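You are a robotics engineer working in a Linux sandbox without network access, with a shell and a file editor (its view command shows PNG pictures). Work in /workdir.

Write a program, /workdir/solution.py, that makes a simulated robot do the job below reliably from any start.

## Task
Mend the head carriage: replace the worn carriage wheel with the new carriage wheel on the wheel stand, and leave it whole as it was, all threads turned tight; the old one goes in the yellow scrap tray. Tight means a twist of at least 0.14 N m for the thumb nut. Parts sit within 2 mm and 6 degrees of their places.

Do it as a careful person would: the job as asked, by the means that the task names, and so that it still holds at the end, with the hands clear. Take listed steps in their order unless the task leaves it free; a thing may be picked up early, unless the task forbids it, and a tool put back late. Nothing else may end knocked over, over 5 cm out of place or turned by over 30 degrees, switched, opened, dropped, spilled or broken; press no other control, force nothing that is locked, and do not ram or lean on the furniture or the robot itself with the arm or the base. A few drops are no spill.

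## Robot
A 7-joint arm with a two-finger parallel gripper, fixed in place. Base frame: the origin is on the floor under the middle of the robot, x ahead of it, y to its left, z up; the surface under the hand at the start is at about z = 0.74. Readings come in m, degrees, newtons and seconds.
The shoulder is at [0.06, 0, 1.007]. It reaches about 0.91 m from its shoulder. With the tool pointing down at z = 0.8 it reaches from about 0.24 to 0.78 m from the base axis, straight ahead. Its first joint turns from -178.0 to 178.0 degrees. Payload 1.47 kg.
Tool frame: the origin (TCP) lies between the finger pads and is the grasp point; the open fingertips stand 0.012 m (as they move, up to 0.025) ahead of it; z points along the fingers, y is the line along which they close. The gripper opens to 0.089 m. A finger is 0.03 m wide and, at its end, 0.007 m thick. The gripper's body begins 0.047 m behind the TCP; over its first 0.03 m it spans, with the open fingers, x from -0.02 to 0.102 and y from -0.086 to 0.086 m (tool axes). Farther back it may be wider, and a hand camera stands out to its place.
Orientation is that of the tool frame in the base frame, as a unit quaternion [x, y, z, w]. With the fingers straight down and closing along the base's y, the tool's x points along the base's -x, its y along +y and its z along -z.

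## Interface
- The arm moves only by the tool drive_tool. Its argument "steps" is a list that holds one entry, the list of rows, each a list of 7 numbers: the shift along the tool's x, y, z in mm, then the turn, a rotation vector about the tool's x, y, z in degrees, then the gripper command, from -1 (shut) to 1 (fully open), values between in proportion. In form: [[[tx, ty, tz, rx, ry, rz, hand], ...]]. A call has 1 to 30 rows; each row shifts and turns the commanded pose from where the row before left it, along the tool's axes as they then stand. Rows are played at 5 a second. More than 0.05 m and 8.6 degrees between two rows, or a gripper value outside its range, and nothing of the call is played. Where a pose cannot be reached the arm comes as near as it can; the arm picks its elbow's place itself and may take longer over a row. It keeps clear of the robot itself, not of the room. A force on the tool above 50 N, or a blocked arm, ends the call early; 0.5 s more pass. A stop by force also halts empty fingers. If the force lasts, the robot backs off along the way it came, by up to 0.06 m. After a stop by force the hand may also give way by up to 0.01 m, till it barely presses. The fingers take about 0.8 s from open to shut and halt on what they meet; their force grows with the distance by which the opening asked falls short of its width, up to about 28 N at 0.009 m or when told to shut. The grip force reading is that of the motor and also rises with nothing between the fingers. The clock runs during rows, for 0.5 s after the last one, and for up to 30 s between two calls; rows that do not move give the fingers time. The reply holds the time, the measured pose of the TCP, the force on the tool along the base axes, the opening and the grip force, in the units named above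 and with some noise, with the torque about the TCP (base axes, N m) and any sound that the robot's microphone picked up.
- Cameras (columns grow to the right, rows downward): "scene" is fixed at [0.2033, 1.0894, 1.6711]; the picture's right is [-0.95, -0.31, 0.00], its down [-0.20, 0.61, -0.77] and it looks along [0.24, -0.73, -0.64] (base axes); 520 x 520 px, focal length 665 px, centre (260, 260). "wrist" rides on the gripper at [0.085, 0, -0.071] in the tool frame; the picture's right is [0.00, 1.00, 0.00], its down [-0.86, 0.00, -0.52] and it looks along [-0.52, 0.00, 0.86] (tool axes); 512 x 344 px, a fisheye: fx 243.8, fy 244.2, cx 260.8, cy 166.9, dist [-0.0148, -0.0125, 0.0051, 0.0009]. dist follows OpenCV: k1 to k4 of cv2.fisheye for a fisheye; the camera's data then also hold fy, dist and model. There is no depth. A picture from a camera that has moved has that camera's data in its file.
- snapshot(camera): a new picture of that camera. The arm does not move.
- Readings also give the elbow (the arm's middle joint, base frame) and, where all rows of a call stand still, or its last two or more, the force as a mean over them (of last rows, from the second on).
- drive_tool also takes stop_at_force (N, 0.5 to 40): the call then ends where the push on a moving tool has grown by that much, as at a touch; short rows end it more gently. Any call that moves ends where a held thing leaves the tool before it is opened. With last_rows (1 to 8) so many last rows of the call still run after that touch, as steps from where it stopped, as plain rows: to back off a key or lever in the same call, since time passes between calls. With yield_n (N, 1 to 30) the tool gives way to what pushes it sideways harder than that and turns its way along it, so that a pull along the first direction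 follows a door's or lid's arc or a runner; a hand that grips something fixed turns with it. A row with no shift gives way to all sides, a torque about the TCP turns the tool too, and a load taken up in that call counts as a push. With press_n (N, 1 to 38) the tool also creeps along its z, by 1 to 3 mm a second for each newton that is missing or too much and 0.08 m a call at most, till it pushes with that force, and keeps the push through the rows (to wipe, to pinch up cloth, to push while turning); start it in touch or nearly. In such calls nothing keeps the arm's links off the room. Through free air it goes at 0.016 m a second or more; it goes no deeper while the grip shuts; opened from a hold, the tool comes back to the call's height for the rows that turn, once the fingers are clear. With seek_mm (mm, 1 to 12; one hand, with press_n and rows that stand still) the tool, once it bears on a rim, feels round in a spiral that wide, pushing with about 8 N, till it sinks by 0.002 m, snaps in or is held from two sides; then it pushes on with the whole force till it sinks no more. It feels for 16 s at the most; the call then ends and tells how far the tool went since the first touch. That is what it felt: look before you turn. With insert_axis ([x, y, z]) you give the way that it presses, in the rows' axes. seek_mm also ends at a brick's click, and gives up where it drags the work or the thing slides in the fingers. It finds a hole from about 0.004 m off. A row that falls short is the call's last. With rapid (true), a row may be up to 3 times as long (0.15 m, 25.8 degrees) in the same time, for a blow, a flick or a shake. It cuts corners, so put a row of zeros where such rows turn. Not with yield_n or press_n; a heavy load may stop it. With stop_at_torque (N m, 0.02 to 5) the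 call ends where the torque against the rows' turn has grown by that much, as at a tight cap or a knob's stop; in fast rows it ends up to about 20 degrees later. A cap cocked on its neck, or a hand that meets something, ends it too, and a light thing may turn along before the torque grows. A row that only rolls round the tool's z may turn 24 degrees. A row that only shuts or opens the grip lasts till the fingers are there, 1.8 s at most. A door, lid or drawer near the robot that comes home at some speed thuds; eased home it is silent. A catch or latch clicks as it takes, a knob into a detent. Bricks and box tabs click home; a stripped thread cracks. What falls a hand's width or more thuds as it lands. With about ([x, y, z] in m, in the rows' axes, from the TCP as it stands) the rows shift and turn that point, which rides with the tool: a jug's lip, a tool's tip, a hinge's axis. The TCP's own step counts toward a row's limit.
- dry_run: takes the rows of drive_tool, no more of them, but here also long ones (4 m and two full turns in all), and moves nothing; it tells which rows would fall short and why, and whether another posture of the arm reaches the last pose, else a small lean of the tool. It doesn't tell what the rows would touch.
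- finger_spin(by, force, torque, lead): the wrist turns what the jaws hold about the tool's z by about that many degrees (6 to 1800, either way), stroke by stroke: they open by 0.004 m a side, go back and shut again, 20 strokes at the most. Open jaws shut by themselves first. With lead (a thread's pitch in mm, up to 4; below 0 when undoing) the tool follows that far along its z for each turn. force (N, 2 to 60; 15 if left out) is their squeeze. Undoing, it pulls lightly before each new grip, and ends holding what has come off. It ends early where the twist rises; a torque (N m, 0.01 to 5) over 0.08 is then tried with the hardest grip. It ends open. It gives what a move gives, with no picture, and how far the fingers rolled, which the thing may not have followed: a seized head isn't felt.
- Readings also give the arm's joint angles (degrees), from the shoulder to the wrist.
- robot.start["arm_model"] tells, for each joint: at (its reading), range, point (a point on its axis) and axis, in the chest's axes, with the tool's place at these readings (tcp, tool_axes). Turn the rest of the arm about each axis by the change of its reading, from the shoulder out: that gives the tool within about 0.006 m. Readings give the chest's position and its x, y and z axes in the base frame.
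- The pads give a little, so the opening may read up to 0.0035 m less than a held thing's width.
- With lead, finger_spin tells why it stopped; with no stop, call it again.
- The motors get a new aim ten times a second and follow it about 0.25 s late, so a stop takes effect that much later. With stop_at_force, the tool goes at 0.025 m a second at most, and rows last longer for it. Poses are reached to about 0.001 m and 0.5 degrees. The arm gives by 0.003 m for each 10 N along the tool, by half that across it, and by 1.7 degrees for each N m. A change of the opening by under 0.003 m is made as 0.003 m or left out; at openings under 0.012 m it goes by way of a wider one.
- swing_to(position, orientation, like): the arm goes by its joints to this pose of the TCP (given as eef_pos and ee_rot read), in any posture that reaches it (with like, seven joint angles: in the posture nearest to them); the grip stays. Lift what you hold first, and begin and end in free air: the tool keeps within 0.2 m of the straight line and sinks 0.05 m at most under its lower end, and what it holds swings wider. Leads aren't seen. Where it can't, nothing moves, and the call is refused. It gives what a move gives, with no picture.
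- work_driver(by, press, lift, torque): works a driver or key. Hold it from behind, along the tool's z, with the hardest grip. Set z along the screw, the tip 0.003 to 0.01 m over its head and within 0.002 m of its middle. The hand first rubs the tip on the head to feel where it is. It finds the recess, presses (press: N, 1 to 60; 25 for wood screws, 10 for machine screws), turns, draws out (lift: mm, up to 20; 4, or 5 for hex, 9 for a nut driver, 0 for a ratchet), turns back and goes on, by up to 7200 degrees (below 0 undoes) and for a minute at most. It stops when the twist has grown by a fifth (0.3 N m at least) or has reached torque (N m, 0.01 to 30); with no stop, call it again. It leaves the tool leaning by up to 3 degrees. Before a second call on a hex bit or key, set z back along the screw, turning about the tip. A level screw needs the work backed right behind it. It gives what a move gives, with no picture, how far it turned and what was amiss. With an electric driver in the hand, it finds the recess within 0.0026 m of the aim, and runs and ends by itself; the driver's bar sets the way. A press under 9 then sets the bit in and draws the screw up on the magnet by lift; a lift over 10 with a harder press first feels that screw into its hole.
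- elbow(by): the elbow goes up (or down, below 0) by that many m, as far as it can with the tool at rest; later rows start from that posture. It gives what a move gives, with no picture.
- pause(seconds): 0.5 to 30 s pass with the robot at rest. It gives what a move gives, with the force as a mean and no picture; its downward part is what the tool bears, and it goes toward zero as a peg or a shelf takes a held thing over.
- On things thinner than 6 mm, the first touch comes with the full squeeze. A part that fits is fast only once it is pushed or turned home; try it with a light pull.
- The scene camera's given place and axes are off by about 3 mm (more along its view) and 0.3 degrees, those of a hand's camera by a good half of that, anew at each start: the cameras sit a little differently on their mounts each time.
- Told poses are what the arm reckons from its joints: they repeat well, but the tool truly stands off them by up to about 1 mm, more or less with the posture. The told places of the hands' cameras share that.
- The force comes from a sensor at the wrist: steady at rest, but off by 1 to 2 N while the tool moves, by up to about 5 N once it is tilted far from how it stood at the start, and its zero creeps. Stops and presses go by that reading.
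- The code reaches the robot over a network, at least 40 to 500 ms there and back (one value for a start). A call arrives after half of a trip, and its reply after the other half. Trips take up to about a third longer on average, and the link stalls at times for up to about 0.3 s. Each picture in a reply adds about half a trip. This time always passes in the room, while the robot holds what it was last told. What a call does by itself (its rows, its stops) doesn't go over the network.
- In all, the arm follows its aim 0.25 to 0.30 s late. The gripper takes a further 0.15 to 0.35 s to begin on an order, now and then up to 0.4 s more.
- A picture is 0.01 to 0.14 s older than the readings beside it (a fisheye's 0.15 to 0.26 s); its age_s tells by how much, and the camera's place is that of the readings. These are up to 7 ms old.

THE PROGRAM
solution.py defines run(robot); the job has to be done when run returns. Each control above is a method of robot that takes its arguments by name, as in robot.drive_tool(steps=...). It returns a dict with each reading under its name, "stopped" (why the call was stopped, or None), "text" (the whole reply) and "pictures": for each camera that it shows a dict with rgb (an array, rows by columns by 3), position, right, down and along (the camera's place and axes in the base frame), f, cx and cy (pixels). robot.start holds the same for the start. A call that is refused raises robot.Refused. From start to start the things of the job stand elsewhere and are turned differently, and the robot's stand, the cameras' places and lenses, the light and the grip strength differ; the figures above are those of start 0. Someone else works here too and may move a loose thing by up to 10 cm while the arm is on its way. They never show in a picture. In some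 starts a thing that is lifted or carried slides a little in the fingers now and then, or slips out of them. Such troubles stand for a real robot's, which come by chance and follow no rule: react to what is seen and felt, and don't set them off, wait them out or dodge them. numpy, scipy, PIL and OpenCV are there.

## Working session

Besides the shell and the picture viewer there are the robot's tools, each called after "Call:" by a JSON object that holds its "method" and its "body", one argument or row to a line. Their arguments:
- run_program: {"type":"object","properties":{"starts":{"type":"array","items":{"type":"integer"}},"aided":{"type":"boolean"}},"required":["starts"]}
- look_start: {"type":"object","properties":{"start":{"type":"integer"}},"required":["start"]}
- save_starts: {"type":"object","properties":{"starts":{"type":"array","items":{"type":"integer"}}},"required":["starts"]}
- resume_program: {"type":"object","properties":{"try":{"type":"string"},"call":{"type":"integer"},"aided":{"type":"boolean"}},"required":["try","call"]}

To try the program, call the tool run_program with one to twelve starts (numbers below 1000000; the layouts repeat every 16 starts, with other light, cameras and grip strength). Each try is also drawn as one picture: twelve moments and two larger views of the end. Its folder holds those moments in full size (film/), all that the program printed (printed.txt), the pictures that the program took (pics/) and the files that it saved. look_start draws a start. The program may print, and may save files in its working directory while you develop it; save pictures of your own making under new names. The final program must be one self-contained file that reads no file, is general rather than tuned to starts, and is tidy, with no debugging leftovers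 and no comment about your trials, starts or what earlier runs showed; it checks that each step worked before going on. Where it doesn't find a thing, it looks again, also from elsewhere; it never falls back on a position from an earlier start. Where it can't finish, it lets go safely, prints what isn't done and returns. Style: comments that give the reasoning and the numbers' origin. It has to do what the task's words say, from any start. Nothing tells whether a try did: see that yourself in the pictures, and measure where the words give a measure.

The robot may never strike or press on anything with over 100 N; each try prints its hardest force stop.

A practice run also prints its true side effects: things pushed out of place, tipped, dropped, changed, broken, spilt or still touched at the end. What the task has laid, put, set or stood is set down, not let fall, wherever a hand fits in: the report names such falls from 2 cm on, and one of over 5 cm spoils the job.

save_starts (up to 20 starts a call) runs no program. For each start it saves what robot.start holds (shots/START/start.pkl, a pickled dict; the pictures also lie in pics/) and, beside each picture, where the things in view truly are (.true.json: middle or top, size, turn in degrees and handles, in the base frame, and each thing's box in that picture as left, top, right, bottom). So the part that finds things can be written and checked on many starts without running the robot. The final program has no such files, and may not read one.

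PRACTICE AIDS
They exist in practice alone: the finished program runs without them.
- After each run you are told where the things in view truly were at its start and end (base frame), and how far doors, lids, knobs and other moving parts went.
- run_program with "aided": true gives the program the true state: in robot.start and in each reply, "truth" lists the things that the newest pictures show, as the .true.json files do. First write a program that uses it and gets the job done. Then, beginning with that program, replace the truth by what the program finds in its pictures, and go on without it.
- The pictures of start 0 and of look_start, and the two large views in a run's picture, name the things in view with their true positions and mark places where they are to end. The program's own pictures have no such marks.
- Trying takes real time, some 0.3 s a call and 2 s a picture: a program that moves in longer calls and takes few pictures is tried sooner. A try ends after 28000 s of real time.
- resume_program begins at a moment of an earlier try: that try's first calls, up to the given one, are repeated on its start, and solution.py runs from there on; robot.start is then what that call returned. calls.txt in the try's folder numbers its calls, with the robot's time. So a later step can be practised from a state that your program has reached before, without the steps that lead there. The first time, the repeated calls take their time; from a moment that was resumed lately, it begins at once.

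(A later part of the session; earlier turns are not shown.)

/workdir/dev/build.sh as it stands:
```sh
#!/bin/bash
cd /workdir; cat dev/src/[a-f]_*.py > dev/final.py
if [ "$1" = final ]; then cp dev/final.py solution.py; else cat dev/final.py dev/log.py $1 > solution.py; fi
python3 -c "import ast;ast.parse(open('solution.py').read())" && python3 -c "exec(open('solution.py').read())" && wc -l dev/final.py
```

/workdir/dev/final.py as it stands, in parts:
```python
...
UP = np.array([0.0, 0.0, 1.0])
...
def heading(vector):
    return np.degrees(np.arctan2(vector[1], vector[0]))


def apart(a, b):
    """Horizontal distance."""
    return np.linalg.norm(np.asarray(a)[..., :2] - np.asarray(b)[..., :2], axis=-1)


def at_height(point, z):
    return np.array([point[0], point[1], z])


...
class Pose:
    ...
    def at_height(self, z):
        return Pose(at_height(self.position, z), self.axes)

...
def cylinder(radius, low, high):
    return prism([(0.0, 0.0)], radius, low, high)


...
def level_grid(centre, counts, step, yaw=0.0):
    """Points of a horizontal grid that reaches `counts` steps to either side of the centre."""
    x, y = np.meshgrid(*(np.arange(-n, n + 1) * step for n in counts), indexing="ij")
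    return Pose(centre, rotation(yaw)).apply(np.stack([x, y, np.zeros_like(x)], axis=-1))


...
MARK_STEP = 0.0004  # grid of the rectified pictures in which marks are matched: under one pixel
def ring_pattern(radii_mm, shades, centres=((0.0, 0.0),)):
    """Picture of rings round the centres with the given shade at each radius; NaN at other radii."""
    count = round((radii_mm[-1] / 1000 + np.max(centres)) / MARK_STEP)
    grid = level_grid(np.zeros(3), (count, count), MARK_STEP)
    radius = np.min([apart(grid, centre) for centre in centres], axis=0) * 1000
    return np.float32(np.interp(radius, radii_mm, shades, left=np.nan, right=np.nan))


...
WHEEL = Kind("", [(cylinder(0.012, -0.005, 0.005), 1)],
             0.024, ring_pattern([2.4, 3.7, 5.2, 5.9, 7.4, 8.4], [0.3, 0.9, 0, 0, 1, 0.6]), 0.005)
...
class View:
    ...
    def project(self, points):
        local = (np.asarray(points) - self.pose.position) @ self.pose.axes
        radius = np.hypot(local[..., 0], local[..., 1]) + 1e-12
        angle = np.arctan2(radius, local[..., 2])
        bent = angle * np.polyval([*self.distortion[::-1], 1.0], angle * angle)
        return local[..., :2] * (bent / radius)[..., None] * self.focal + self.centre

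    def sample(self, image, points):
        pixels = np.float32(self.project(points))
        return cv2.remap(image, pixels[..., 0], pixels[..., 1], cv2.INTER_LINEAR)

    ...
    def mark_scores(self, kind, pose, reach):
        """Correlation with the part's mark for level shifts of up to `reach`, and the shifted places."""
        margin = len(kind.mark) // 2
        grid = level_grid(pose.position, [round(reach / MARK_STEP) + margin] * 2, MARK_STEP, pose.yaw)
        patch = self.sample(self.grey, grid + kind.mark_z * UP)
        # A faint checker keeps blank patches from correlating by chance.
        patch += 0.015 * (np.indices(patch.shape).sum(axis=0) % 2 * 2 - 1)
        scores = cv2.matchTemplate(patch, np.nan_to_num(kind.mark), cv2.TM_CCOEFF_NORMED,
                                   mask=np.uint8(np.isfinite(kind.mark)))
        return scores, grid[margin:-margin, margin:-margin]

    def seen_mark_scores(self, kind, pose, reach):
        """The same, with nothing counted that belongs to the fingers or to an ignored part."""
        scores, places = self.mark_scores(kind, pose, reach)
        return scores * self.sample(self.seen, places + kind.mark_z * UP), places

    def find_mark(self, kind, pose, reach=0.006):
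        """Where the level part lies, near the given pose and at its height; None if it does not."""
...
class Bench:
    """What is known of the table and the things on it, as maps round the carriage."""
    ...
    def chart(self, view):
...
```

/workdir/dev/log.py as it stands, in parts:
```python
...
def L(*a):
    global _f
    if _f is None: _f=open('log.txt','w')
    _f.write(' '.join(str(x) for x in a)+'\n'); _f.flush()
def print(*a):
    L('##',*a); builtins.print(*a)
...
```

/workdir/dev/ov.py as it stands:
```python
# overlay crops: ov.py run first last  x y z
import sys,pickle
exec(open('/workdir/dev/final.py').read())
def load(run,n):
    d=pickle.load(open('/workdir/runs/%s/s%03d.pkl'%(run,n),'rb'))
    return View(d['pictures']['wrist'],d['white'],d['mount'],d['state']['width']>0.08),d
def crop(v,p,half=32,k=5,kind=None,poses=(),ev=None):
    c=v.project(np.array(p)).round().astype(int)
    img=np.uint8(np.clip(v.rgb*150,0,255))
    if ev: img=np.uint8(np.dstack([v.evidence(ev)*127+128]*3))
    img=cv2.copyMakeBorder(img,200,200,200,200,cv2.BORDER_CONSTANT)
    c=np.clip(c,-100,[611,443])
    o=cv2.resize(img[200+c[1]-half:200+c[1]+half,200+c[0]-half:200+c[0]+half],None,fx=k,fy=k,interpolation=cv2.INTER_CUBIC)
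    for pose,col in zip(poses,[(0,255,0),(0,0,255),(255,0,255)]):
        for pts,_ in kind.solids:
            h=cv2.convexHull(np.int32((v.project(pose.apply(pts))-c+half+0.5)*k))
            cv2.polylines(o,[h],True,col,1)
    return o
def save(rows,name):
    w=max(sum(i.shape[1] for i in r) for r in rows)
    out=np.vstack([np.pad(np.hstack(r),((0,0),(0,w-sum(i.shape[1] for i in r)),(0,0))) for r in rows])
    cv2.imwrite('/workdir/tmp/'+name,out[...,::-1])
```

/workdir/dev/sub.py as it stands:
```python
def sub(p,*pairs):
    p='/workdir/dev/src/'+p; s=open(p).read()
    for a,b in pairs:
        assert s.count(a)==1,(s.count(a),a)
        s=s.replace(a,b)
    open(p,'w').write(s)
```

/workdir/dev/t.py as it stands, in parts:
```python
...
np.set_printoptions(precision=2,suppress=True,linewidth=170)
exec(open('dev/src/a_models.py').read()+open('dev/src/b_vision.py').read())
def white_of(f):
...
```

View /workdir/tmp/o.png

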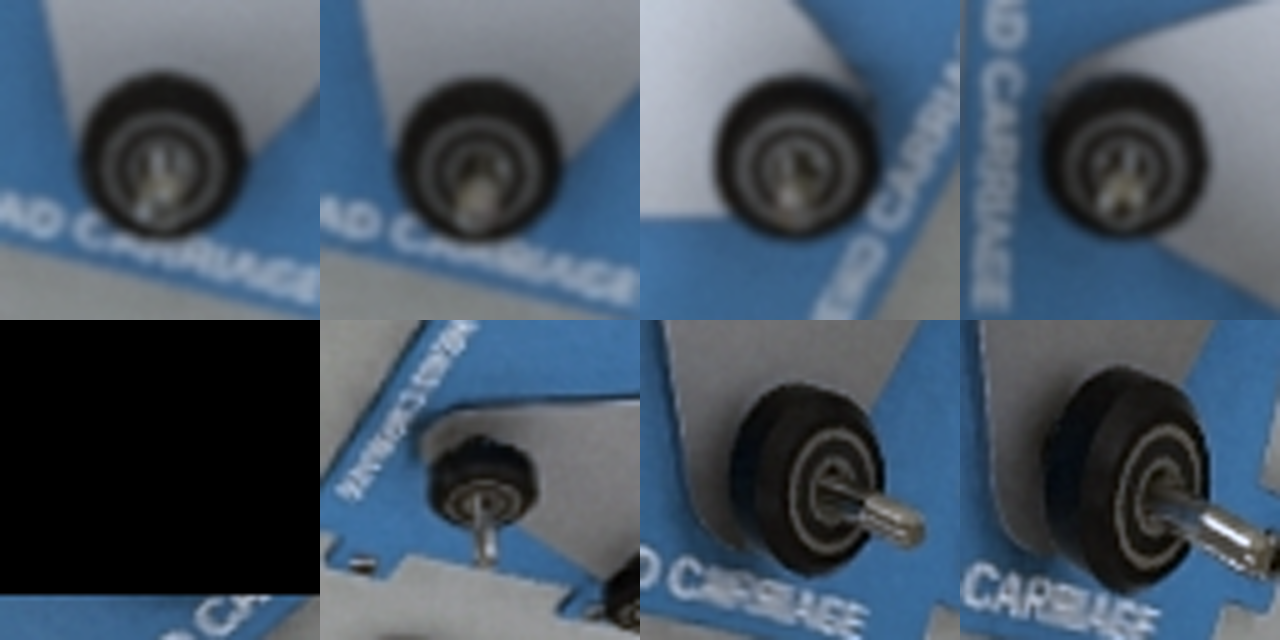

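```bash
cd /workdir; python3 - <<'EOF'
exec(open('dev/sub.py').read())
sub('b_vision.py',('''        scores = cv2.matchTemplate(patch, np.nan_to_num(kind.mark), cv2.TM_CCOEFF_NORMED,
                                   mask=np.uint8(np.isfinite(kind.mark)))
''','''        counts = np.isfinite(kind.mark)
        if kind is WHEEL:  # a stud may stand out of it, and hide a strip that points away from the camera
            away = heading(pose.position - self.pose.position)
            offsets = level_grid(np.zeros(3), [margin] * 2, MARK_STEP, pose.yaw - away)
            counts &= (offsets[..., 0] < 0) | (abs(offsets[..., 1]) > 0.004)
        scores = cv2.matchTemplate(patch, np.nan_to_num(kind.mark), cv2.TM_CCOEFF_NORMED, mask=np.uint8(counts))
'''))
EOF
cp dev/final.py /tmp/old_final.py; dev/build.sh; cat > dev/t7.py <<'EOF'
import sys,glob,collections
exec(open('/workdir/dev/ov.py').read())
if len(sys.argv)>1: exec(open(sys.argv[1]).read())
for run in sorted(glob.glob('runs/018_*')):
    run=run[5:]; res=collections.defaultdict(list); false=[]
    for n in range(6,len(glob.glob(f'runs/{run}/s*.pkl'))+1):
        v,d=load(run,n)
        if v.pose.z>0.95: continue
        pl=[t for t in d['truth'] if t['name']=='front plate']
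        ws=[t for t in d['truth'] if 'carriage wheel' in t['name']]
        for t in ws:
            p=np.array(t['centre']); dd=v.pose.position-p; ang=np.degrees(np.arctan2(np.hypot(*dd[:2]),dd[2]))
            if ang>46 or t['tilt']>3 or any(apart(q['centre'],p)<0.05 and q['centre'][2]>0.77 for q in pl): continue
            if d['state']['width']>0.08 and v.sample(v.seen,[[p]])[0,0]<1: continue
            if d['state']['width']<0.08 and apart(d['state']['eef_pos'],p)>0.012: continue
            where={0.759:'stud',0.757:'stand',0.749:'tray',0.745:'table'}.get(round(p[2],3),'air')
            s,pls=v.mark_scores(WHEEL,Pose(p),0.004)
            res[t['name'][:4],where,'<21' if ang<21 else '<30' if ang<30 else '<46'].append(float(s.max()))
        if d['state']['width']>0.08 and n%3==0:
            c=at_height(d['state']['eef_pos'],0.748)
            s,pls=v.seen_mark_scores(WHEEL,Pose(c),0.12)
            for t in ws: s[apart(pls,t['centre'])<0.022]=0
            false.append(float(s.max()))
    print(run,'false',np.round(sorted(false)[-4:],2))
    print('  ',' | '.join('%s %s %s %.2f-%.2f'%(*k,min(x),max(x)) for k,x in sorted(res.items())))
EOF
python3 dev/t7.py; python3 dev/t7.py /tmp/old_final.py
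```

```text
1355 dev/final.py
018_start0 false [0.49 0.5  0.51 0.53]
   carr air <46 0.92-0.92 | carr stand <21 0.81-0.89 | carr stand <46 0.37-0.91 | carr stud <21 0.74-0.91 | carr stud <30 0.84-0.94 | carr stud <46 0.81-0.87 | worn air <46 0.85-0.85 | worn stud <30 0.84-0.88 | worn stud <46 0.76-0.93 | worn tray <21 0.79-0.86 | worn tray <46 0.90-0.91
018_start13 false [0.48 0.48 0.48 0.49]
   carr air <46 0.86-0.86 | carr stand <21 0.76-0.87 | carr stand <30 0.84-0.84 | carr stand <46 0.68-0.90 | carr stud <21 0.57-0.94 | carr stud <30 0.64-0.87 | carr stud <46 0.37-0.81 | worn air <46 0.84-0.84 | worn stud <21 0.79-0.83 | worn stud <30 0.78-0.94 | worn stud <46 0.74-0.77 | worn tray <21 0.79-0.89 | worn tray <46 0.51-0.86
018_start15 false [0.47 0.47 0.48 0.5 ]
   carr air <46 0.87-0.87 | carr stand <21 0.66-0.92 | carr stand <30 0.66-0.78 | carr stand <46 0.09-0.89 | carr stud <21 0.58-0.92 | carr stud <30 0.58-0.92 | carr stud <46 0.24-0.80 | worn air <46 0.87-0.87 | worn stud <30 0.77-0.91 | worn stud <46 0.78-0.80 | worn tray <21 0.75-0.86 | worn tray <30 0.76-0.77 | worn tray <46 0.70-0.83
018_start4 false [0.45 0.46 0.46 0.46]
   carr air <46 0.86-0.88 | carr stand <21 0.25-0.86 | carr stand <46 0.57-0.86 | carr stud <21 0.59-0.94 | carr stud <30 0.55-0.87 | carr stud <46 0.35-0.83 | carr table <21 0.63-0.82 | carr table <46 0.72-0.81 | worn air <46 0.86-0.86 | worn stud <30 0.81-0.84 | worn stud <46 0.76-0.81 | worn tray <21 0.74-0.92 | worn tray <46 0.54-0.84
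018_start7 false [0.47 0.47 0.48 0.48]
   carr stand <30 0.80-0.80 | carr stand <46 0.34-0.41 | carr stud <21 0.54-0.83 | carr stud <30 0.62-0.76 | carr stud <46 0.72-0.76 | worn air <46 0.75-0.84 | worn stud <30 0.78-0.85 | worn stud <46 0.72-0.76 | worn table <21 0.72-0.83 | worn table <46 0.71-0.93
018_start8 false [0.46 0.5  0.51 0.57]
   carr stand <21 0.79-0.87 | carr stand <46 0.60-0.82 | carr stud <21 0.76-0.82 | carr stud <30 0.58-0.82 | carr stud <46 0.37-0.79 | worn air <46 0.88-0.88 | worn stud <30 0.83-0.92 | worn stud <46 0.79-0.79 | worn tray <21 0.78-0.87 | worn tray <46 0.73-0.74
018_start0 false [0.46 0.46 0.47 0.49]
   carr air <46 0.91-0.91 | carr stand <21 0.75-0.89 | carr stand <46 0.38-0.88 | carr stud <21 0.47-0.89 | carr stud <30 0.42-0.85 | carr stud <46 0.45-0.68 | worn air <46 0.83-0.83 | worn stud <30 0.41-0.65 | worn stud <46 0.60-0.83 | worn tray <21 0.80-0.87 | worn tray <46 0.85-0.90
018_start13 false [0.38 0.39 0.41 0.42]
   carr air <46 0.83-0.83 | carr stand <21 0.73-0.84 | carr stand <30 0.82-0.82 | carr stand <46 0.35-0.86 | carr stud <21 0.26-0.80 | carr stud <30 0.24-0.68 | carr stud <46 0.23-0.60 | worn air <46 0.77-0.77 | worn stud <21 0.70-0.77 | worn stud <30 0.42-0.75 | worn stud <46 0.34-0.65 | worn tray <21 0.79-0.88 | worn tray <46 0.48-0.84
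018_start15 false [0.39 0.4  0.4  0.43]
   carr air <46 0.84-0.84 | carr stand <21 0.64-0.90 | carr stand <30 0.56-0.61 | carr stand <46 0.08-0.87 | carr stud <21 0.27-0.82 | carr stud <30 0.30-0.83 | carr stud <46 0.22-0.58 | worn air <46 0.84-0.84 | worn stud <30 0.50-0.82 | worn stud <46 0.58-0.71 | worn tray <21 0.75-0.86 | worn tray <30 0.75-0.76 | worn tray <46 0.62-0.82
018_start4 false [0.38 0.39 0.39 0.4 ]
   carr air <46 0.84-0.87 | carr stand <21 0.30-0.86 | carr stand <46 0.42-0.82 | carr stud <21 0.30-0.80 | carr stud <30 0.28-0.79 | carr stud <46 0.26-0.58 | carr table <21 0.62-0.77 | carr table <46 0.71-0.80 | worn air <46 0.75-0.75 | worn stud <30 0.50-0.51 | worn stud <46 0.51-0.68 | worn tray <21 0.75-0.91 | worn tray <46 0.50-0.84
018_start7 false [0.41 0.41 0.42 0.42]
   carr stand <30 0.76-0.76 | carr stand <46 0.28-0.34 | carr stud <21 0.33-0.69 | carr stud <30 0.30-0.39 | carr stud <46 0.31-0.35 | worn air <46 0.74-0.81 | worn stud <30 0.41-0.55 | worn stud <46 0.48-0.67 | worn table <21 0.72-0.84 | worn table <46 0.68-0.90
018_start8 false [0.42 0.42 0.42 0.46]
   carr stand <21 0.78-0.85 | carr stand <46 0.32-0.77 | carr stud <21 0.44-0.73 | carr stud <30 0.22-0.50 | carr stud <46 0.34-0.63 | worn air <46 0.83-0.83 | worn stud <30 0.46-0.83 | worn stud <46 0.71-0.71 | worn tray <21 0.79-0.87 | worn tray <46 0.66-0.68
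```

```bash
cd /workdir; cat > /tmp/a.py <<'EOF'
import sys,glob,collections
exec(open('/workdir/dev/ov.py').read())
low=[];fal=[]
for run in sorted(glob.glob('runs/018_*')):
    run=run[5:]; L=[];F=[]
    for n in range(6,len(glob.glob(f'runs/{run}/s*.pkl'))+1):
        v,d=load(run,n)
        if v.pose.z>0.95 or d['state']['width']<0.08: continue
        pl=[t for t in d['truth'] if t['name']=='front plate']
        ws=[t for t in d['truth'] if 'carriage wheel' in t['name']]
        for t in ws:
            p=np.array(t['centre']); dd=v.pose.position-p; ang=np.degrees(np.arctan2(np.hypot(*dd[:2]),dd[2]))
            if ang>30 or t['tilt']>3 or any(apart(q['centre'],p)<0.05 and q['centre'][2]>0.77 for q in pl): continue
            if v.sample(v.seen,[[p]])[0,0]<1: continue
            L.append((float(v.mark_scores(WHEEL,Pose(p),0.004)[0].max()),n,crop(v,p,24,4)))
        if n%2==0:
            s,pls=v.seen_mark_scores(WHEEL,Pose(at_height(d['state']['eef_pos'],0.748)),0.12)
            for t in ws: s[apart(pls,t['centre'])<0.022]=0
            F.append((float(s.max()),n,crop(v,pls[np.unravel_index(s.argmax(),s.shape)]+0.005*UP,24,4)))
    L.sort(key=lambda x:x[0]); F.sort(key=lambda x:-x[0])
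    row=[]
    for s,n,im in L[:3]+F[:3]:
        cv2.putText(im,'%s/%d %.2f'%(run[9:],n,s),(2,12),0,0.45,(255,255,0),1); row.append(im)
    low.append(row)
save(low,'o.png')
EOF
python3 /tmp/a.py
```

```text
(no output)
```

View /workdir/tmp/o.png

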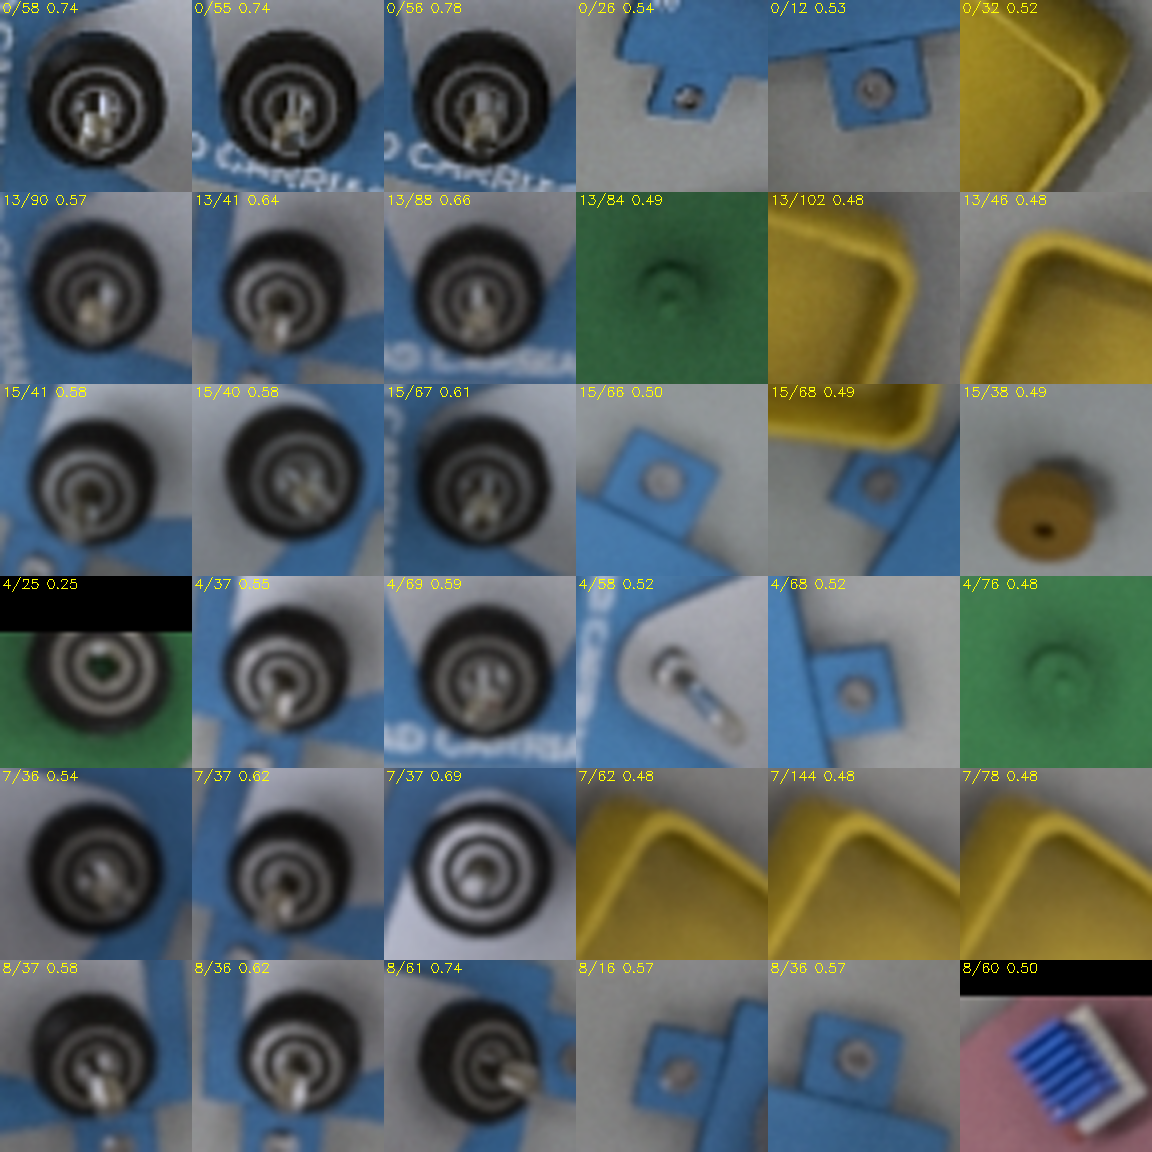

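```bash
cd /workdir; cat > /tmp/a.py <<'EOF'
import sys,glob,collections
exec(open('/workdir/dev/ov.py').read())
cases=[];fal=[]
for run in sorted(glob.glob('runs/018_*')):
    run=run[5:]
    for n in range(6,len(glob.glob(f'runs/{run}/s*.pkl'))+1):
        v,d=load(run,n)
        if v.pose.z>0.95: continue
        op=d['state']['width']>0.08
        pl=[t for t in d['truth'] if t['name']=='front plate']
        ws=[t for t in d['truth'] if 'carriage wheel' in t['name']]
        for t in ws:
            p=np.array(t['centre']); dd=v.pose.position-p; ang=np.degrees(np.arctan2(np.hypot(*dd[:2]),dd[2]))
            if (ang>32 if op else apart(d['state']['eef_pos'],p)>0.012) or t['tilt']>3 or any(apart(q['centre'],p)<0.05 and q['centre'][2]>0.77 for q in pl): continue
            if op and (v.sample(v.seen,[[p]])[0,0]<1 or v.project(p)[1]<20): continue
            cases.append((t['name'][:4],'hand' if not op else 'stud' if round(p[2],3)==0.759 else 'free',v,p))
        if op and n%6==0: fal.append((v,at_height(d['state']['eef_pos'],0.748),ws))
ch=collections.defaultdict(list)
for nm,wh,v,p in cases:
    ch[nm,wh].append(v.sample(np.ptp(v.rgb,axis=2),level_grid(p+0.005*UP,(5,5),0.0014)).mean())
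print({k:(round(float(min(x)),2),round(float(max(x)),2)) for k,x in ch.items()})
for pat in (([2.4, 3.7, 5.2, 5.9, 7.4, 8.4], [0.3, 0.9, 0, 0, 1, 0.6]),([2.4, 3.7, 5.2, 5.9, 7.4, 8.6,9.6], [0.3, 0.9, 0.1, 0.1, 1, 0.35,0.15]),([2.4, 3.7, 5.2, 5.9, 7.4, 8.6,9.6], [0.6, 0.9, 0.1, 0.1, 1, 0.35,0.25]),([3.2, 3.7, 5.2, 5.9, 7.4, 8.6,9.2], [0.8, 0.9, 0.1, 0.1, 1, 0.4,0.25])):
    WHEEL.mark=ring_pattern(*pat); res=collections.defaultdict(list)
    for nm,wh,v,p in cases: res[nm,wh].append(float(v.mark_scores(WHEEL,Pose(p),0.004)[0].max()))
    F=[]
    for v,c,ws in fal:
        s,pls=v.seen_mark_scores(WHEEL,Pose(c),0.12)
        chroma=cv2.blur(v.sample(np.ptp(v.rgb,axis=2),pls+0.005*UP),(35,35))
        s=s*(chroma<0.2)
        for t in ws: s[apart(pls,t['centre'])<0.022]=0
        F.append(float(s.max()))
    print(pat,'\n  ',' | '.join('%s %s %.2f %.2f'%(*k,min(x),np.median(x)) for k,x in sorted(res.items())),np.round(sorted(F)[-6:],2))
EOF
python3 /tmp/a.py
```

```text
{('carr', 'stud'): (0.02, 0.16), ('worn', 'stud'): (0.02, 0.12), ('worn', 'hand'): (0.02, 0.06), ('worn', 'free'): (0.02, 0.09), ('carr', 'free'): (0.02, 0.17), ('carr', 'hand'): (0.02, 0.04)}
([2.4, 3.7, 5.2, 5.9, 7.4, 8.4], [0.3, 0.9, 0, 0, 1, 0.6]) 
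   carr free 0.63 0.81 | carr hand 0.72 0.86 | carr stud 0.54 0.76 | worn free 0.72 0.79 | worn hand 0.71 0.85 | worn stud 0.77 0.83 [0.42 0.43 0.43 0.43 0.44 0.45]
([2.4, 3.7, 5.2, 5.9, 7.4, 8.6, 9.6], [0.3, 0.9, 0.1, 0.1, 1, 0.35, 0.15]) 
   carr free 0.71 0.82 | carr hand 0.74 0.87 | carr stud 0.63 0.79 | worn free 0.09 0.24 | worn hand 0.46 0.78 | worn stud 0.09 0.23 [0.22 0.23 0.23 0.23 0.23 0.24]
([2.4, 3.7, 5.2, 5.9, 7.4, 8.6, 9.6], [0.6, 0.9, 0.1, 0.1, 1, 0.35, 0.25]) 
   carr free 0.68 0.77 | carr hand 0.71 0.83 | carr stud 0.60 0.77 | worn free 0.10 0.26 | worn hand 0.48 0.76 | worn stud 0.13 0.26 [0.27 0.27 0.27 0.28 0.29 0.3 ]
([3.2, 3.7, 5.2, 5.9, 7.4, 8.6, 9.2], [0.8, 0.9, 0.1, 0.1, 1, 0.4, 0.25]) 
   carr free 0.69 0.79 | carr hand 0.71 0.85 | carr stud 0.57 0.78 | worn free 0.27 0.41 | worn hand 0.62 0.76 | worn stud 0.29 0.42 [0.25 0.25 0.26 0.26 0.27 0.28]
```

```bash
cd /workdir; cat >> /tmp/a.py <<'EOF'
prof=collections.defaultdict(list)
WHEEL.mark=ring_pattern([2.4, 3.7, 5.2, 5.9, 7.4, 8.4], [0.3, 0.9, 0, 0, 1, 0.6])
for nm,wh,v,p in cases:
    f=v.find_mark(WHEEL,Pose(p))
    if f is None or wh=='stud': continue
    prof[nm,wh].append([np.median(v.sample(v.grey,[f+cylinder(r/1000,0.005,0.005)])) for r in np.arange(2,13.1,0.5)])
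np.set_printoptions(precision=2,linewidth=220,suppress=True)
print(np.arange(2,13.1,0.5))
for k,x in prof.items(): print(k,'\n',np.percentile(x,[10,50,90],axis=0))
EOF
sed -i 's/^for pat in .*/for pat in (([2.4, 3.7, 5.2, 5.9, 7.4, 8.6,9.6], [0.3, 0.9, 0.1, 0.1, 1, 0.35,0.15]),([2.4, 3.7, 5.2, 5.9, 7.4, 8.4,10], [0.3, 0.9, 0, 0, 1, 0.9,1])):/; s/s=s\*(chroma<0.2)/pass/' /tmp/a.py; python3 /tmp/a.py
```

```text
{('carr', 'stud'): (0.02, 0.16), ('worn', 'stud'): (0.02, 0.12), ('worn', 'hand'): (0.02, 0.06), ('worn', 'free'): (0.02, 0.09), ('carr', 'free'): (0.02, 0.17), ('carr', 'hand'): (0.02, 0.04)}
([2.4, 3.7, 5.2, 5.9, 7.4, 8.6, 9.6], [0.3, 0.9, 0.1, 0.1, 1, 0.35, 0.15]) 
   carr free 0.71 0.82 | carr hand 0.74 0.87 | carr stud 0.63 0.79 | worn free 0.09 0.24 | worn hand 0.46 0.78 | worn stud 0.09 0.23 [0.25 0.26 0.26 0.27 0.27 0.28]
([2.4, 3.7, 5.2, 5.9, 7.4, 8.4, 10], [0.3, 0.9, 0, 0, 1, 0.9, 1]) 
   carr free 0.08 0.28 | carr hand 0.13 0.19 | carr stud 0.17 0.36 | worn free 0.51 0.88 | worn hand 0.10 0.34 | worn stud 0.31 0.90 [0.62 0.62 0.62 0.63 0.63 0.64]
[ 2.   2.5  3.   3.5  4.   4.5  5.   5.5  6.   6.5  7.   7.5  8.   8.5  9.   9.5 10.  10.5 11.  11.5 12.  12.5 13. ]
('worn', 'hand') 
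 [[0.22 0.26 0.35 0.44 0.43 0.35 0.22 0.12 0.15 0.26 0.37 0.4  0.37 0.27 0.21 0.19 0.2  0.23 0.26 0.27 0.26 0.24 0.23]
 [0.25 0.34 0.45 0.54 0.56 0.46 0.32 0.25 0.28 0.38 0.48 0.54 0.52 0.48 0.34 0.27 0.27 0.3  0.32 0.33 0.32 0.31 0.28]
 [0.3  0.42 0.63 0.79 0.81 0.7  0.49 0.32 0.37 0.55 0.71 0.77 0.69 0.57 0.53 0.52 0.51 0.52 0.53 0.55 0.56 0.57 0.59]]
('worn', 'free') 
 [[0.28 0.33 0.39 0.41 0.4  0.36 0.3  0.25 0.27 0.35 0.44 0.53 0.59 0.62 0.62 0.59 0.56 0.54 0.53 0.52 0.53 0.54 0.55]
 [0.33 0.39 0.46 0.49 0.49 0.42 0.35 0.31 0.34 0.41 0.51 0.59 0.65 0.68 0.67 0.65 0.62 0.6  0.59 0.6  0.62 0.64 0.67]
 [0.39 0.47 0.62 0.7  0.69 0.59 0.47 0.4  0.46 0.57 0.7  0.77 0.78 0.75 0.73 0.72 0.68 0.66 0.66 0.68 0.71 0.75 0.78]]
('carr', 'free') 
 [[0.19 0.28 0.36 0.41 0.41 0.37 0.28 0.23 0.26 0.34 0.4  0.4  0.35 0.27 0.19 0.15 0.14 0.14 0.16 0.2  0.27 0.31 0.34]
 [0.28 0.35 0.44 0.5  0.5  0.42 0.33 0.29 0.32 0.4  0.47 0.48 0.42 0.32 0.23 0.18 0.16 0.16 0.18 0.23 0.3  0.35 0.38]
 [0.41 0.53 0.69 0.82 0.79 0.67 0.5  0.38 0.47 0.68 0.83 0.83 0.72 0.53 0.37 0.28 0.23 0.25 0.3  0.39 0.48 0.56 0.61]]
('carr', 'hand') 
 [[0.13 0.22 0.36 0.49 0.5  0.41 0.25 0.14 0.16 0.33 0.45 0.49 0.43 0.27 0.16 0.12 0.11 0.11 0.12 0.15 0.18 0.19 0.2 ]
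 [0.23 0.31 0.44 0.58 0.65 0.51 0.35 0.26 0.3  0.43 0.56 0.68 0.55 0.37 0.26 0.19 0.15 0.15 0.16 0.17 0.2  0.23 0.24]
 [0.37 0.51 0.73 0.9  0.9  0.78 0.53 0.37 0.44 0.69 0.85 0.92 0.84 0.64 0.41 0.29 0.23 0.21 0.23 0.29 0.33 0.35 0.35]]
```

```bash
cd /workdir; cat > /tmp/a.py <<'EOF'
import sys,glob,collections
exec(open('/workdir/dev/ov.py').read())
ims=[]
for run in sorted(glob.glob('runs/018_*')):
    run=run[5:]; row=[]
    ns=[n for n in range(6,60) if load(run,n)[0].pose.z>0.95]
    v,d=load(run,ns[0]); c=np.array([t for t in d['truth'] if t['name']=='front plate'][0]['centre'])+[0.0075,0,0]
    for n in (ns[0],ns[6]):
        v,d=load(run,n); b=Bench(0.74); b.carriage=Pose(c); b.chart(v)
        im=np.uint8(np.clip(v.sample(v.rgb,b.places)*150,0,255))
        im[b.room>0,1]+=40; im[~b.surveyed]//=2; im[~b.surveyed,0]+=60
        ims.append(cv2.resize(im[::-1,::-1],(330,330)))
save([ims[i:i+4] for i in (0,4,8)],'o.png')
EOF
python3 /tmp/a.py; awk '/^> scrap_old/{n++} n==2' runs/018_start0/log.txt | cut -c1-120 | head -30
```

```text
> scrap_old_wheel
> locate worn wheel
> chart_table
      drive5 c243 t737 [0.5456 0.3693 0.8157] [37.1 -0.1 -0.1] F [0.3, -0.2, -0.9] Tz -0.01 w 0.0345 j [38, -29, 17]  
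      drive11 c244 t740 [0.4005 0.0948 1.0103] [ 16.2 -24.7   0.4] F [1.3, -0.1, -1.3] Tz 0.04 w 0.0887 j [22, 26, -22] 
      snap 41 call 245
< chart_table tray [0.546  0.3717 0.7406] [-89.7   0.    0. ] cpu 0.4
      drive10 c247 t745 [0.5225 0.3514 0.8305] [37.4 -0.1 -0.1] F [0.3, 0.0, -1.0] Tz 0.0 w 0.0887 j [45, -30, 18]  
      snap 42 call 248
      drive2 c250 t747 [0.5223 0.3522 0.8309] [37.5 -0.2 -0.2] F [0.4, -0.3, -0.9] Tz 0.0 w 0.0887 j [45, -30, 19]  
      snap 43 call 251
      drive12 c253 t752 [0.5598 0.3437 0.8308] [117.3  -0.1   0.3] F [0.3, -0.3, -0.9] Tz 0.0 w 0.0887 j [55, -41, -59] 
      snap 44 call 254
      drive22 c256 t758 [0.524  0.3909 0.8309] [-42.9   0.1   0.1] F [0.5, -0.2, -0.9] Tz 0.0 w 0.0887 j [29, -20, 95]  
      snap 45 call 257
< locate [0.546  0.371  0.7456] [0. 0. 0.] level True TRUE [0.545, 0.371, 0.749] yaw -71.0 tilt 0 cpu 2.0
      snap 46 call 258
< scrap_old_wheel True cpu 2.3
> chart_table
      drive12 c259 t764 [0.3993 0.0966 1.0105] [ 16.2 -25.2  -0.1] F [1.6, -0.1, -1.3] Tz 0.05 w 0.0887 j [3, 4, -3]  
      snap 47 call 260
< chart_table tray [0.5449 0.3702 0.7406] [-90.2   0.    0. ] cpu 0.3
> put_on new wheel
> locate new wheel
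      drive9 c262 t768 [ 0.3788 -0.0014  0.8301] [-22.3  -0.   -0.1] F [0.4, -0.2, -0.9] Tz 0.0 w 0.0887 j [5, 2, 20]  
      snap 48 call 263
      drive2 c265 t771 [ 0.3771 -0.0102  0.8303] [-23.7  -0.   -0.2] F [0.4, -0.1, -0.9] Tz -0.01 w 0.0887 j [4, 2, 21] 
      snap 49 call 266
      drive12 c268 t776 [0.4116 0.0065 0.8305] [-103.6    0.1   -0.1] F [0.4, -0.3, -0.9] Tz 0.0 w 0.0887 j [17, 6, 100]
      snap 50 call 269
```

View /workdir/tmp/o.png

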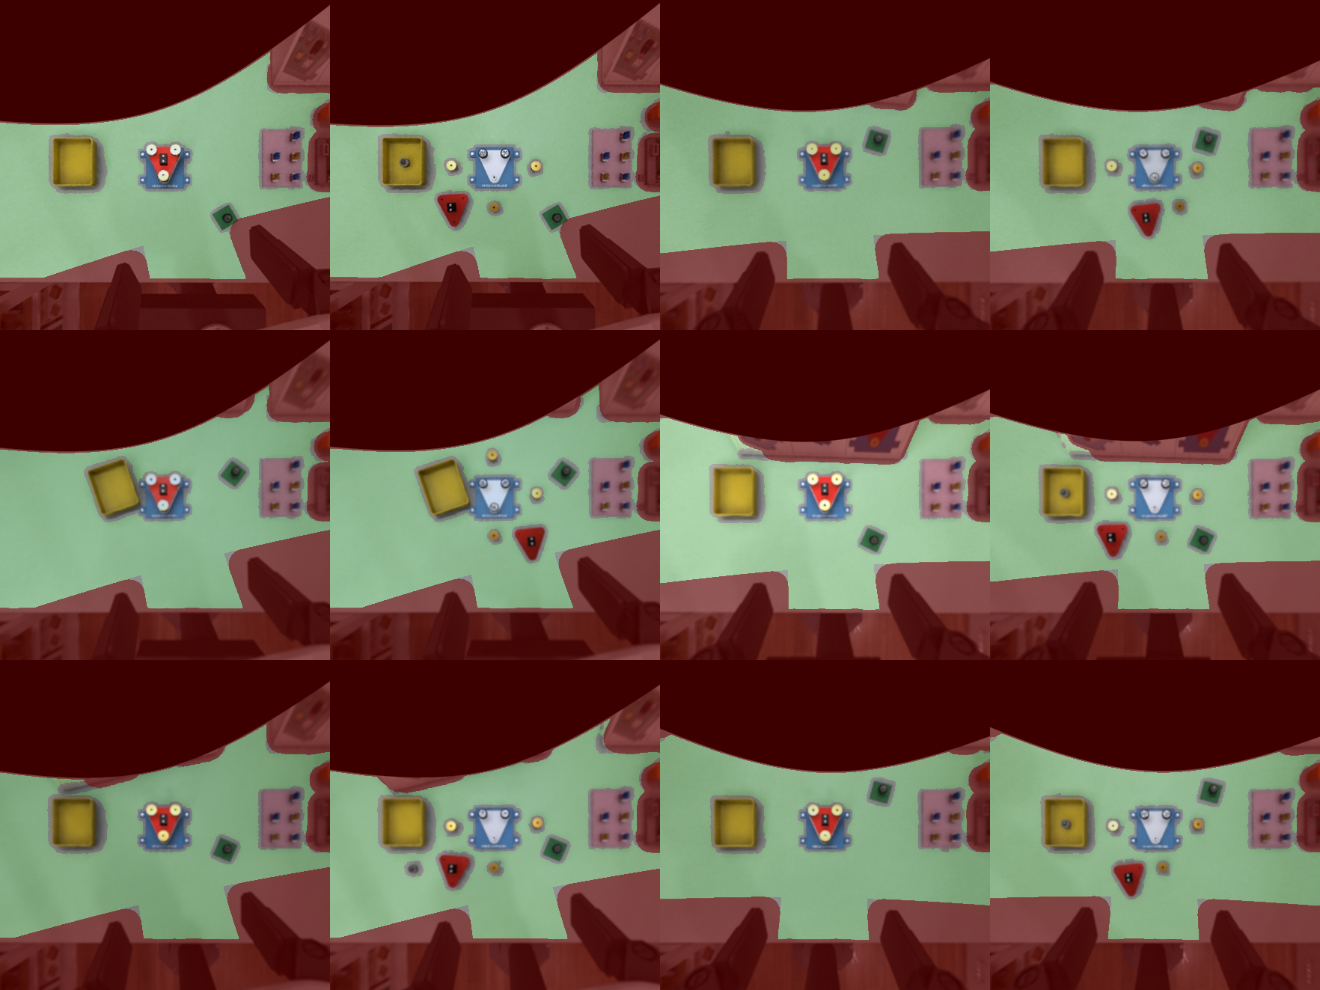

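```bash
cd /workdir; for s in 4 13 7; do echo == $s; grep -B9 -A3 'slipped' runs/018_start$s/log.txt | cut -c1-250; done; python3 - <<'EOF'
exec(open('/workdir/dev/ov.py').read())
np.set_printoptions(precision=4,suppress=True)
for n in (52,53,60,61):
    v,d=load('018_start4',n); t=min([t for t in d['truth'] if t['name']=='carriage wheel'],key=lambda t:apart(t['centre'],d['state']['eef_pos']))
    print(n,np.array(t['centre'])-d['state']['eef_pos'],t['tilt'])
EOF
```

```text
== 4
      drive15 c316 t805 [0.4863 0.0656 0.7884] [ 9.9  0.1 -0.1] F [0.0, -0.2, 0.2] Tz -0.02 w 0.0239 j [31, -8, 5] {'stop_at_force': 12} 
      drive8 c317 t807 [0.6075 0.0376 0.7889] [29.8 -0.1 -0.3] F [0.5, 0.0, 0.3] Tz -0.02 w 0.0239 j [29, -20, -13]  
> seen_grip
      snap 61 call 318
< seen_grip [-0.0017 -0.0001  0.0006] [0. 0. 0.] cpu 0.0
      drive2 c319 t809 [0.6063 0.0386 0.7888] [29.8  0.  -0.1] F [0.3, 0.0, 0.1] Tz -0.02 w 0.0239 j [29, -20, -12]  
      drive2 c320 t810 [0.6071 0.0379 0.789 ] [29.8  0.   0.4] F [0.3, 0.4, 0.3] Tz -0.02 w 0.0239 j [30, -19, -13]  
      drive2 c321 t811 [0.6062 0.0372 0.7888] [29.8  0.1 -0.2] F [0.1, 0.2, 0.4] Tz -0.02 w 0.0239 j [29, -20, -13]  
      drive30 c322 t817 [0.6075 0.0386 0.7676] [29.9 -0.1 -0.1] F [0.9, -0.4, 0.7] Tz 0.02 w 0.0047 j [28, -21, -12] {'stop_at_force': 5} stopped in row 27: the held thing left the tool; the commanded pose is
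## Trying again: the part slipped out of the fingers.
> free_hand
      drive1 c323 t819 [0.6074 0.0386 0.7674] [29.9 -0.1 -0.1] F [0.3, 0.0, 0.6] Tz -0.01 w 0.0336 j [28, -21, -12]  
> chart_table
== 13
> comes_off
      drive3 c165 t613 [0.6561 0.0377 0.7918] [30.3  0.  -0.1] F [0.0, -0.5, -0.1] Tz -0.02 w 0.0237 j [20, -15, -17]  
< comes_off True cpu 0.0
> park
> carry_over [0.5795 0.0381 0.7507] [4.2 0.  0. ]
      drive1 c167 t615 [0.656  0.0377 0.7952] [30.3  0.  -0.1] F [0.1, -0.5, -0.3] Tz -0.01 w 0.0237 j [20, -15, -17] {'stop_at_force': 12} 
      drive5 c168 t617 [0.5798 0.038  0.7951] [ 4.2  0.1 -0.1] F [-0.2, -0.6, -0.3] Tz -0.01 w 0.0237 j [17, -9, 7]  
> set_down [0.5795 0.0381 0.7507] [4.2 0.  0. ]
      drive10 c169 t620 [0.5796 0.0382 0.7583] [ 4.2  0.1 -0.1] F [-0.2, -0.4, 0.4] Tz -0.01 w 0.0 j [16, -11, 8] {'stop_at_force': 4} stopped in row 10: the held thing left the tool; the commanded pose is
## Trying again: the part slipped out of the fingers.
> free_hand
      drive1 c170 t622 [0.5795 0.0382 0.7581] [ 4.2  0.1 -0.1] F [-0.3, -0.1, 0.5] Tz -0.01 w 0.0339 j [16, -11, 8]  
> chart_table
== 7
      drive12 c404 t912 [0.5742 0.3555 0.7796] [30.1 -0.1  0.1] F [0.5, -0.2, 0.4] Tz -0.01 w 0.0239 j [-18, 15, -4] {'stop_at_force': 12} 
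      drive8 c405 t914 [0.6843 0.3663 0.779 ] [30.1 -0.1  0.1] F [0.3, -0.4, -0.2] Tz -0.01 w 0.0239 j [-15, 15, -2]  
## Trying again: the arm did not get to where it was sent.
> free_hand
> park
> carry_over [0.5748 0.4241 0.7459] [-5.5  0.   0. ]
      drive8 c407 t916 [0.575  0.4242 0.7793] [-5.8 -0.1 -0.2] F [0.2, -0.5, -0.1] Tz -0.01 w 0.0232 j [-14, 12, 39]  
> set_down [0.5748 0.4241 0.7459] [-5.5  0.   0. ]
      drive7 c408 t918 [0.5748 0.4242 0.7535] [-5.7 -0.  -0.2] F [0.4, -0.3, 0.4] Tz -0.01 w 0.0 j [-14, 13, 39] {'stop_at_force': 4} stopped in row 7: the held thing left the tool; the commanded pose is 
## Putting it down: the part slipped out of the fingers.
      drive1 c409 t920 [0.5748 0.4239 0.7534] [-5.8 -0.  -0.2] F [0.3, -0.3, 0.5] Tz 0.0 w 0.034 j [-14, 13, 39]  
> chart_table
      drive5 c410 t922 [0.5743 0.4243 0.8154] [-5.8 -0.1 -0.2] F [0.3, -0.4, 0.3] Tz -0.01 w 0.034 j [-14, 12, 40]  
52 [-0.0012  0.0001 -0.0216] 0
53 [-0.0016 -0.0002 -0.0209] 0
60 [-0.001  -0.0001 -0.0209] 0
61 [-0.0014 -0.0007 -0.0209] 0
```

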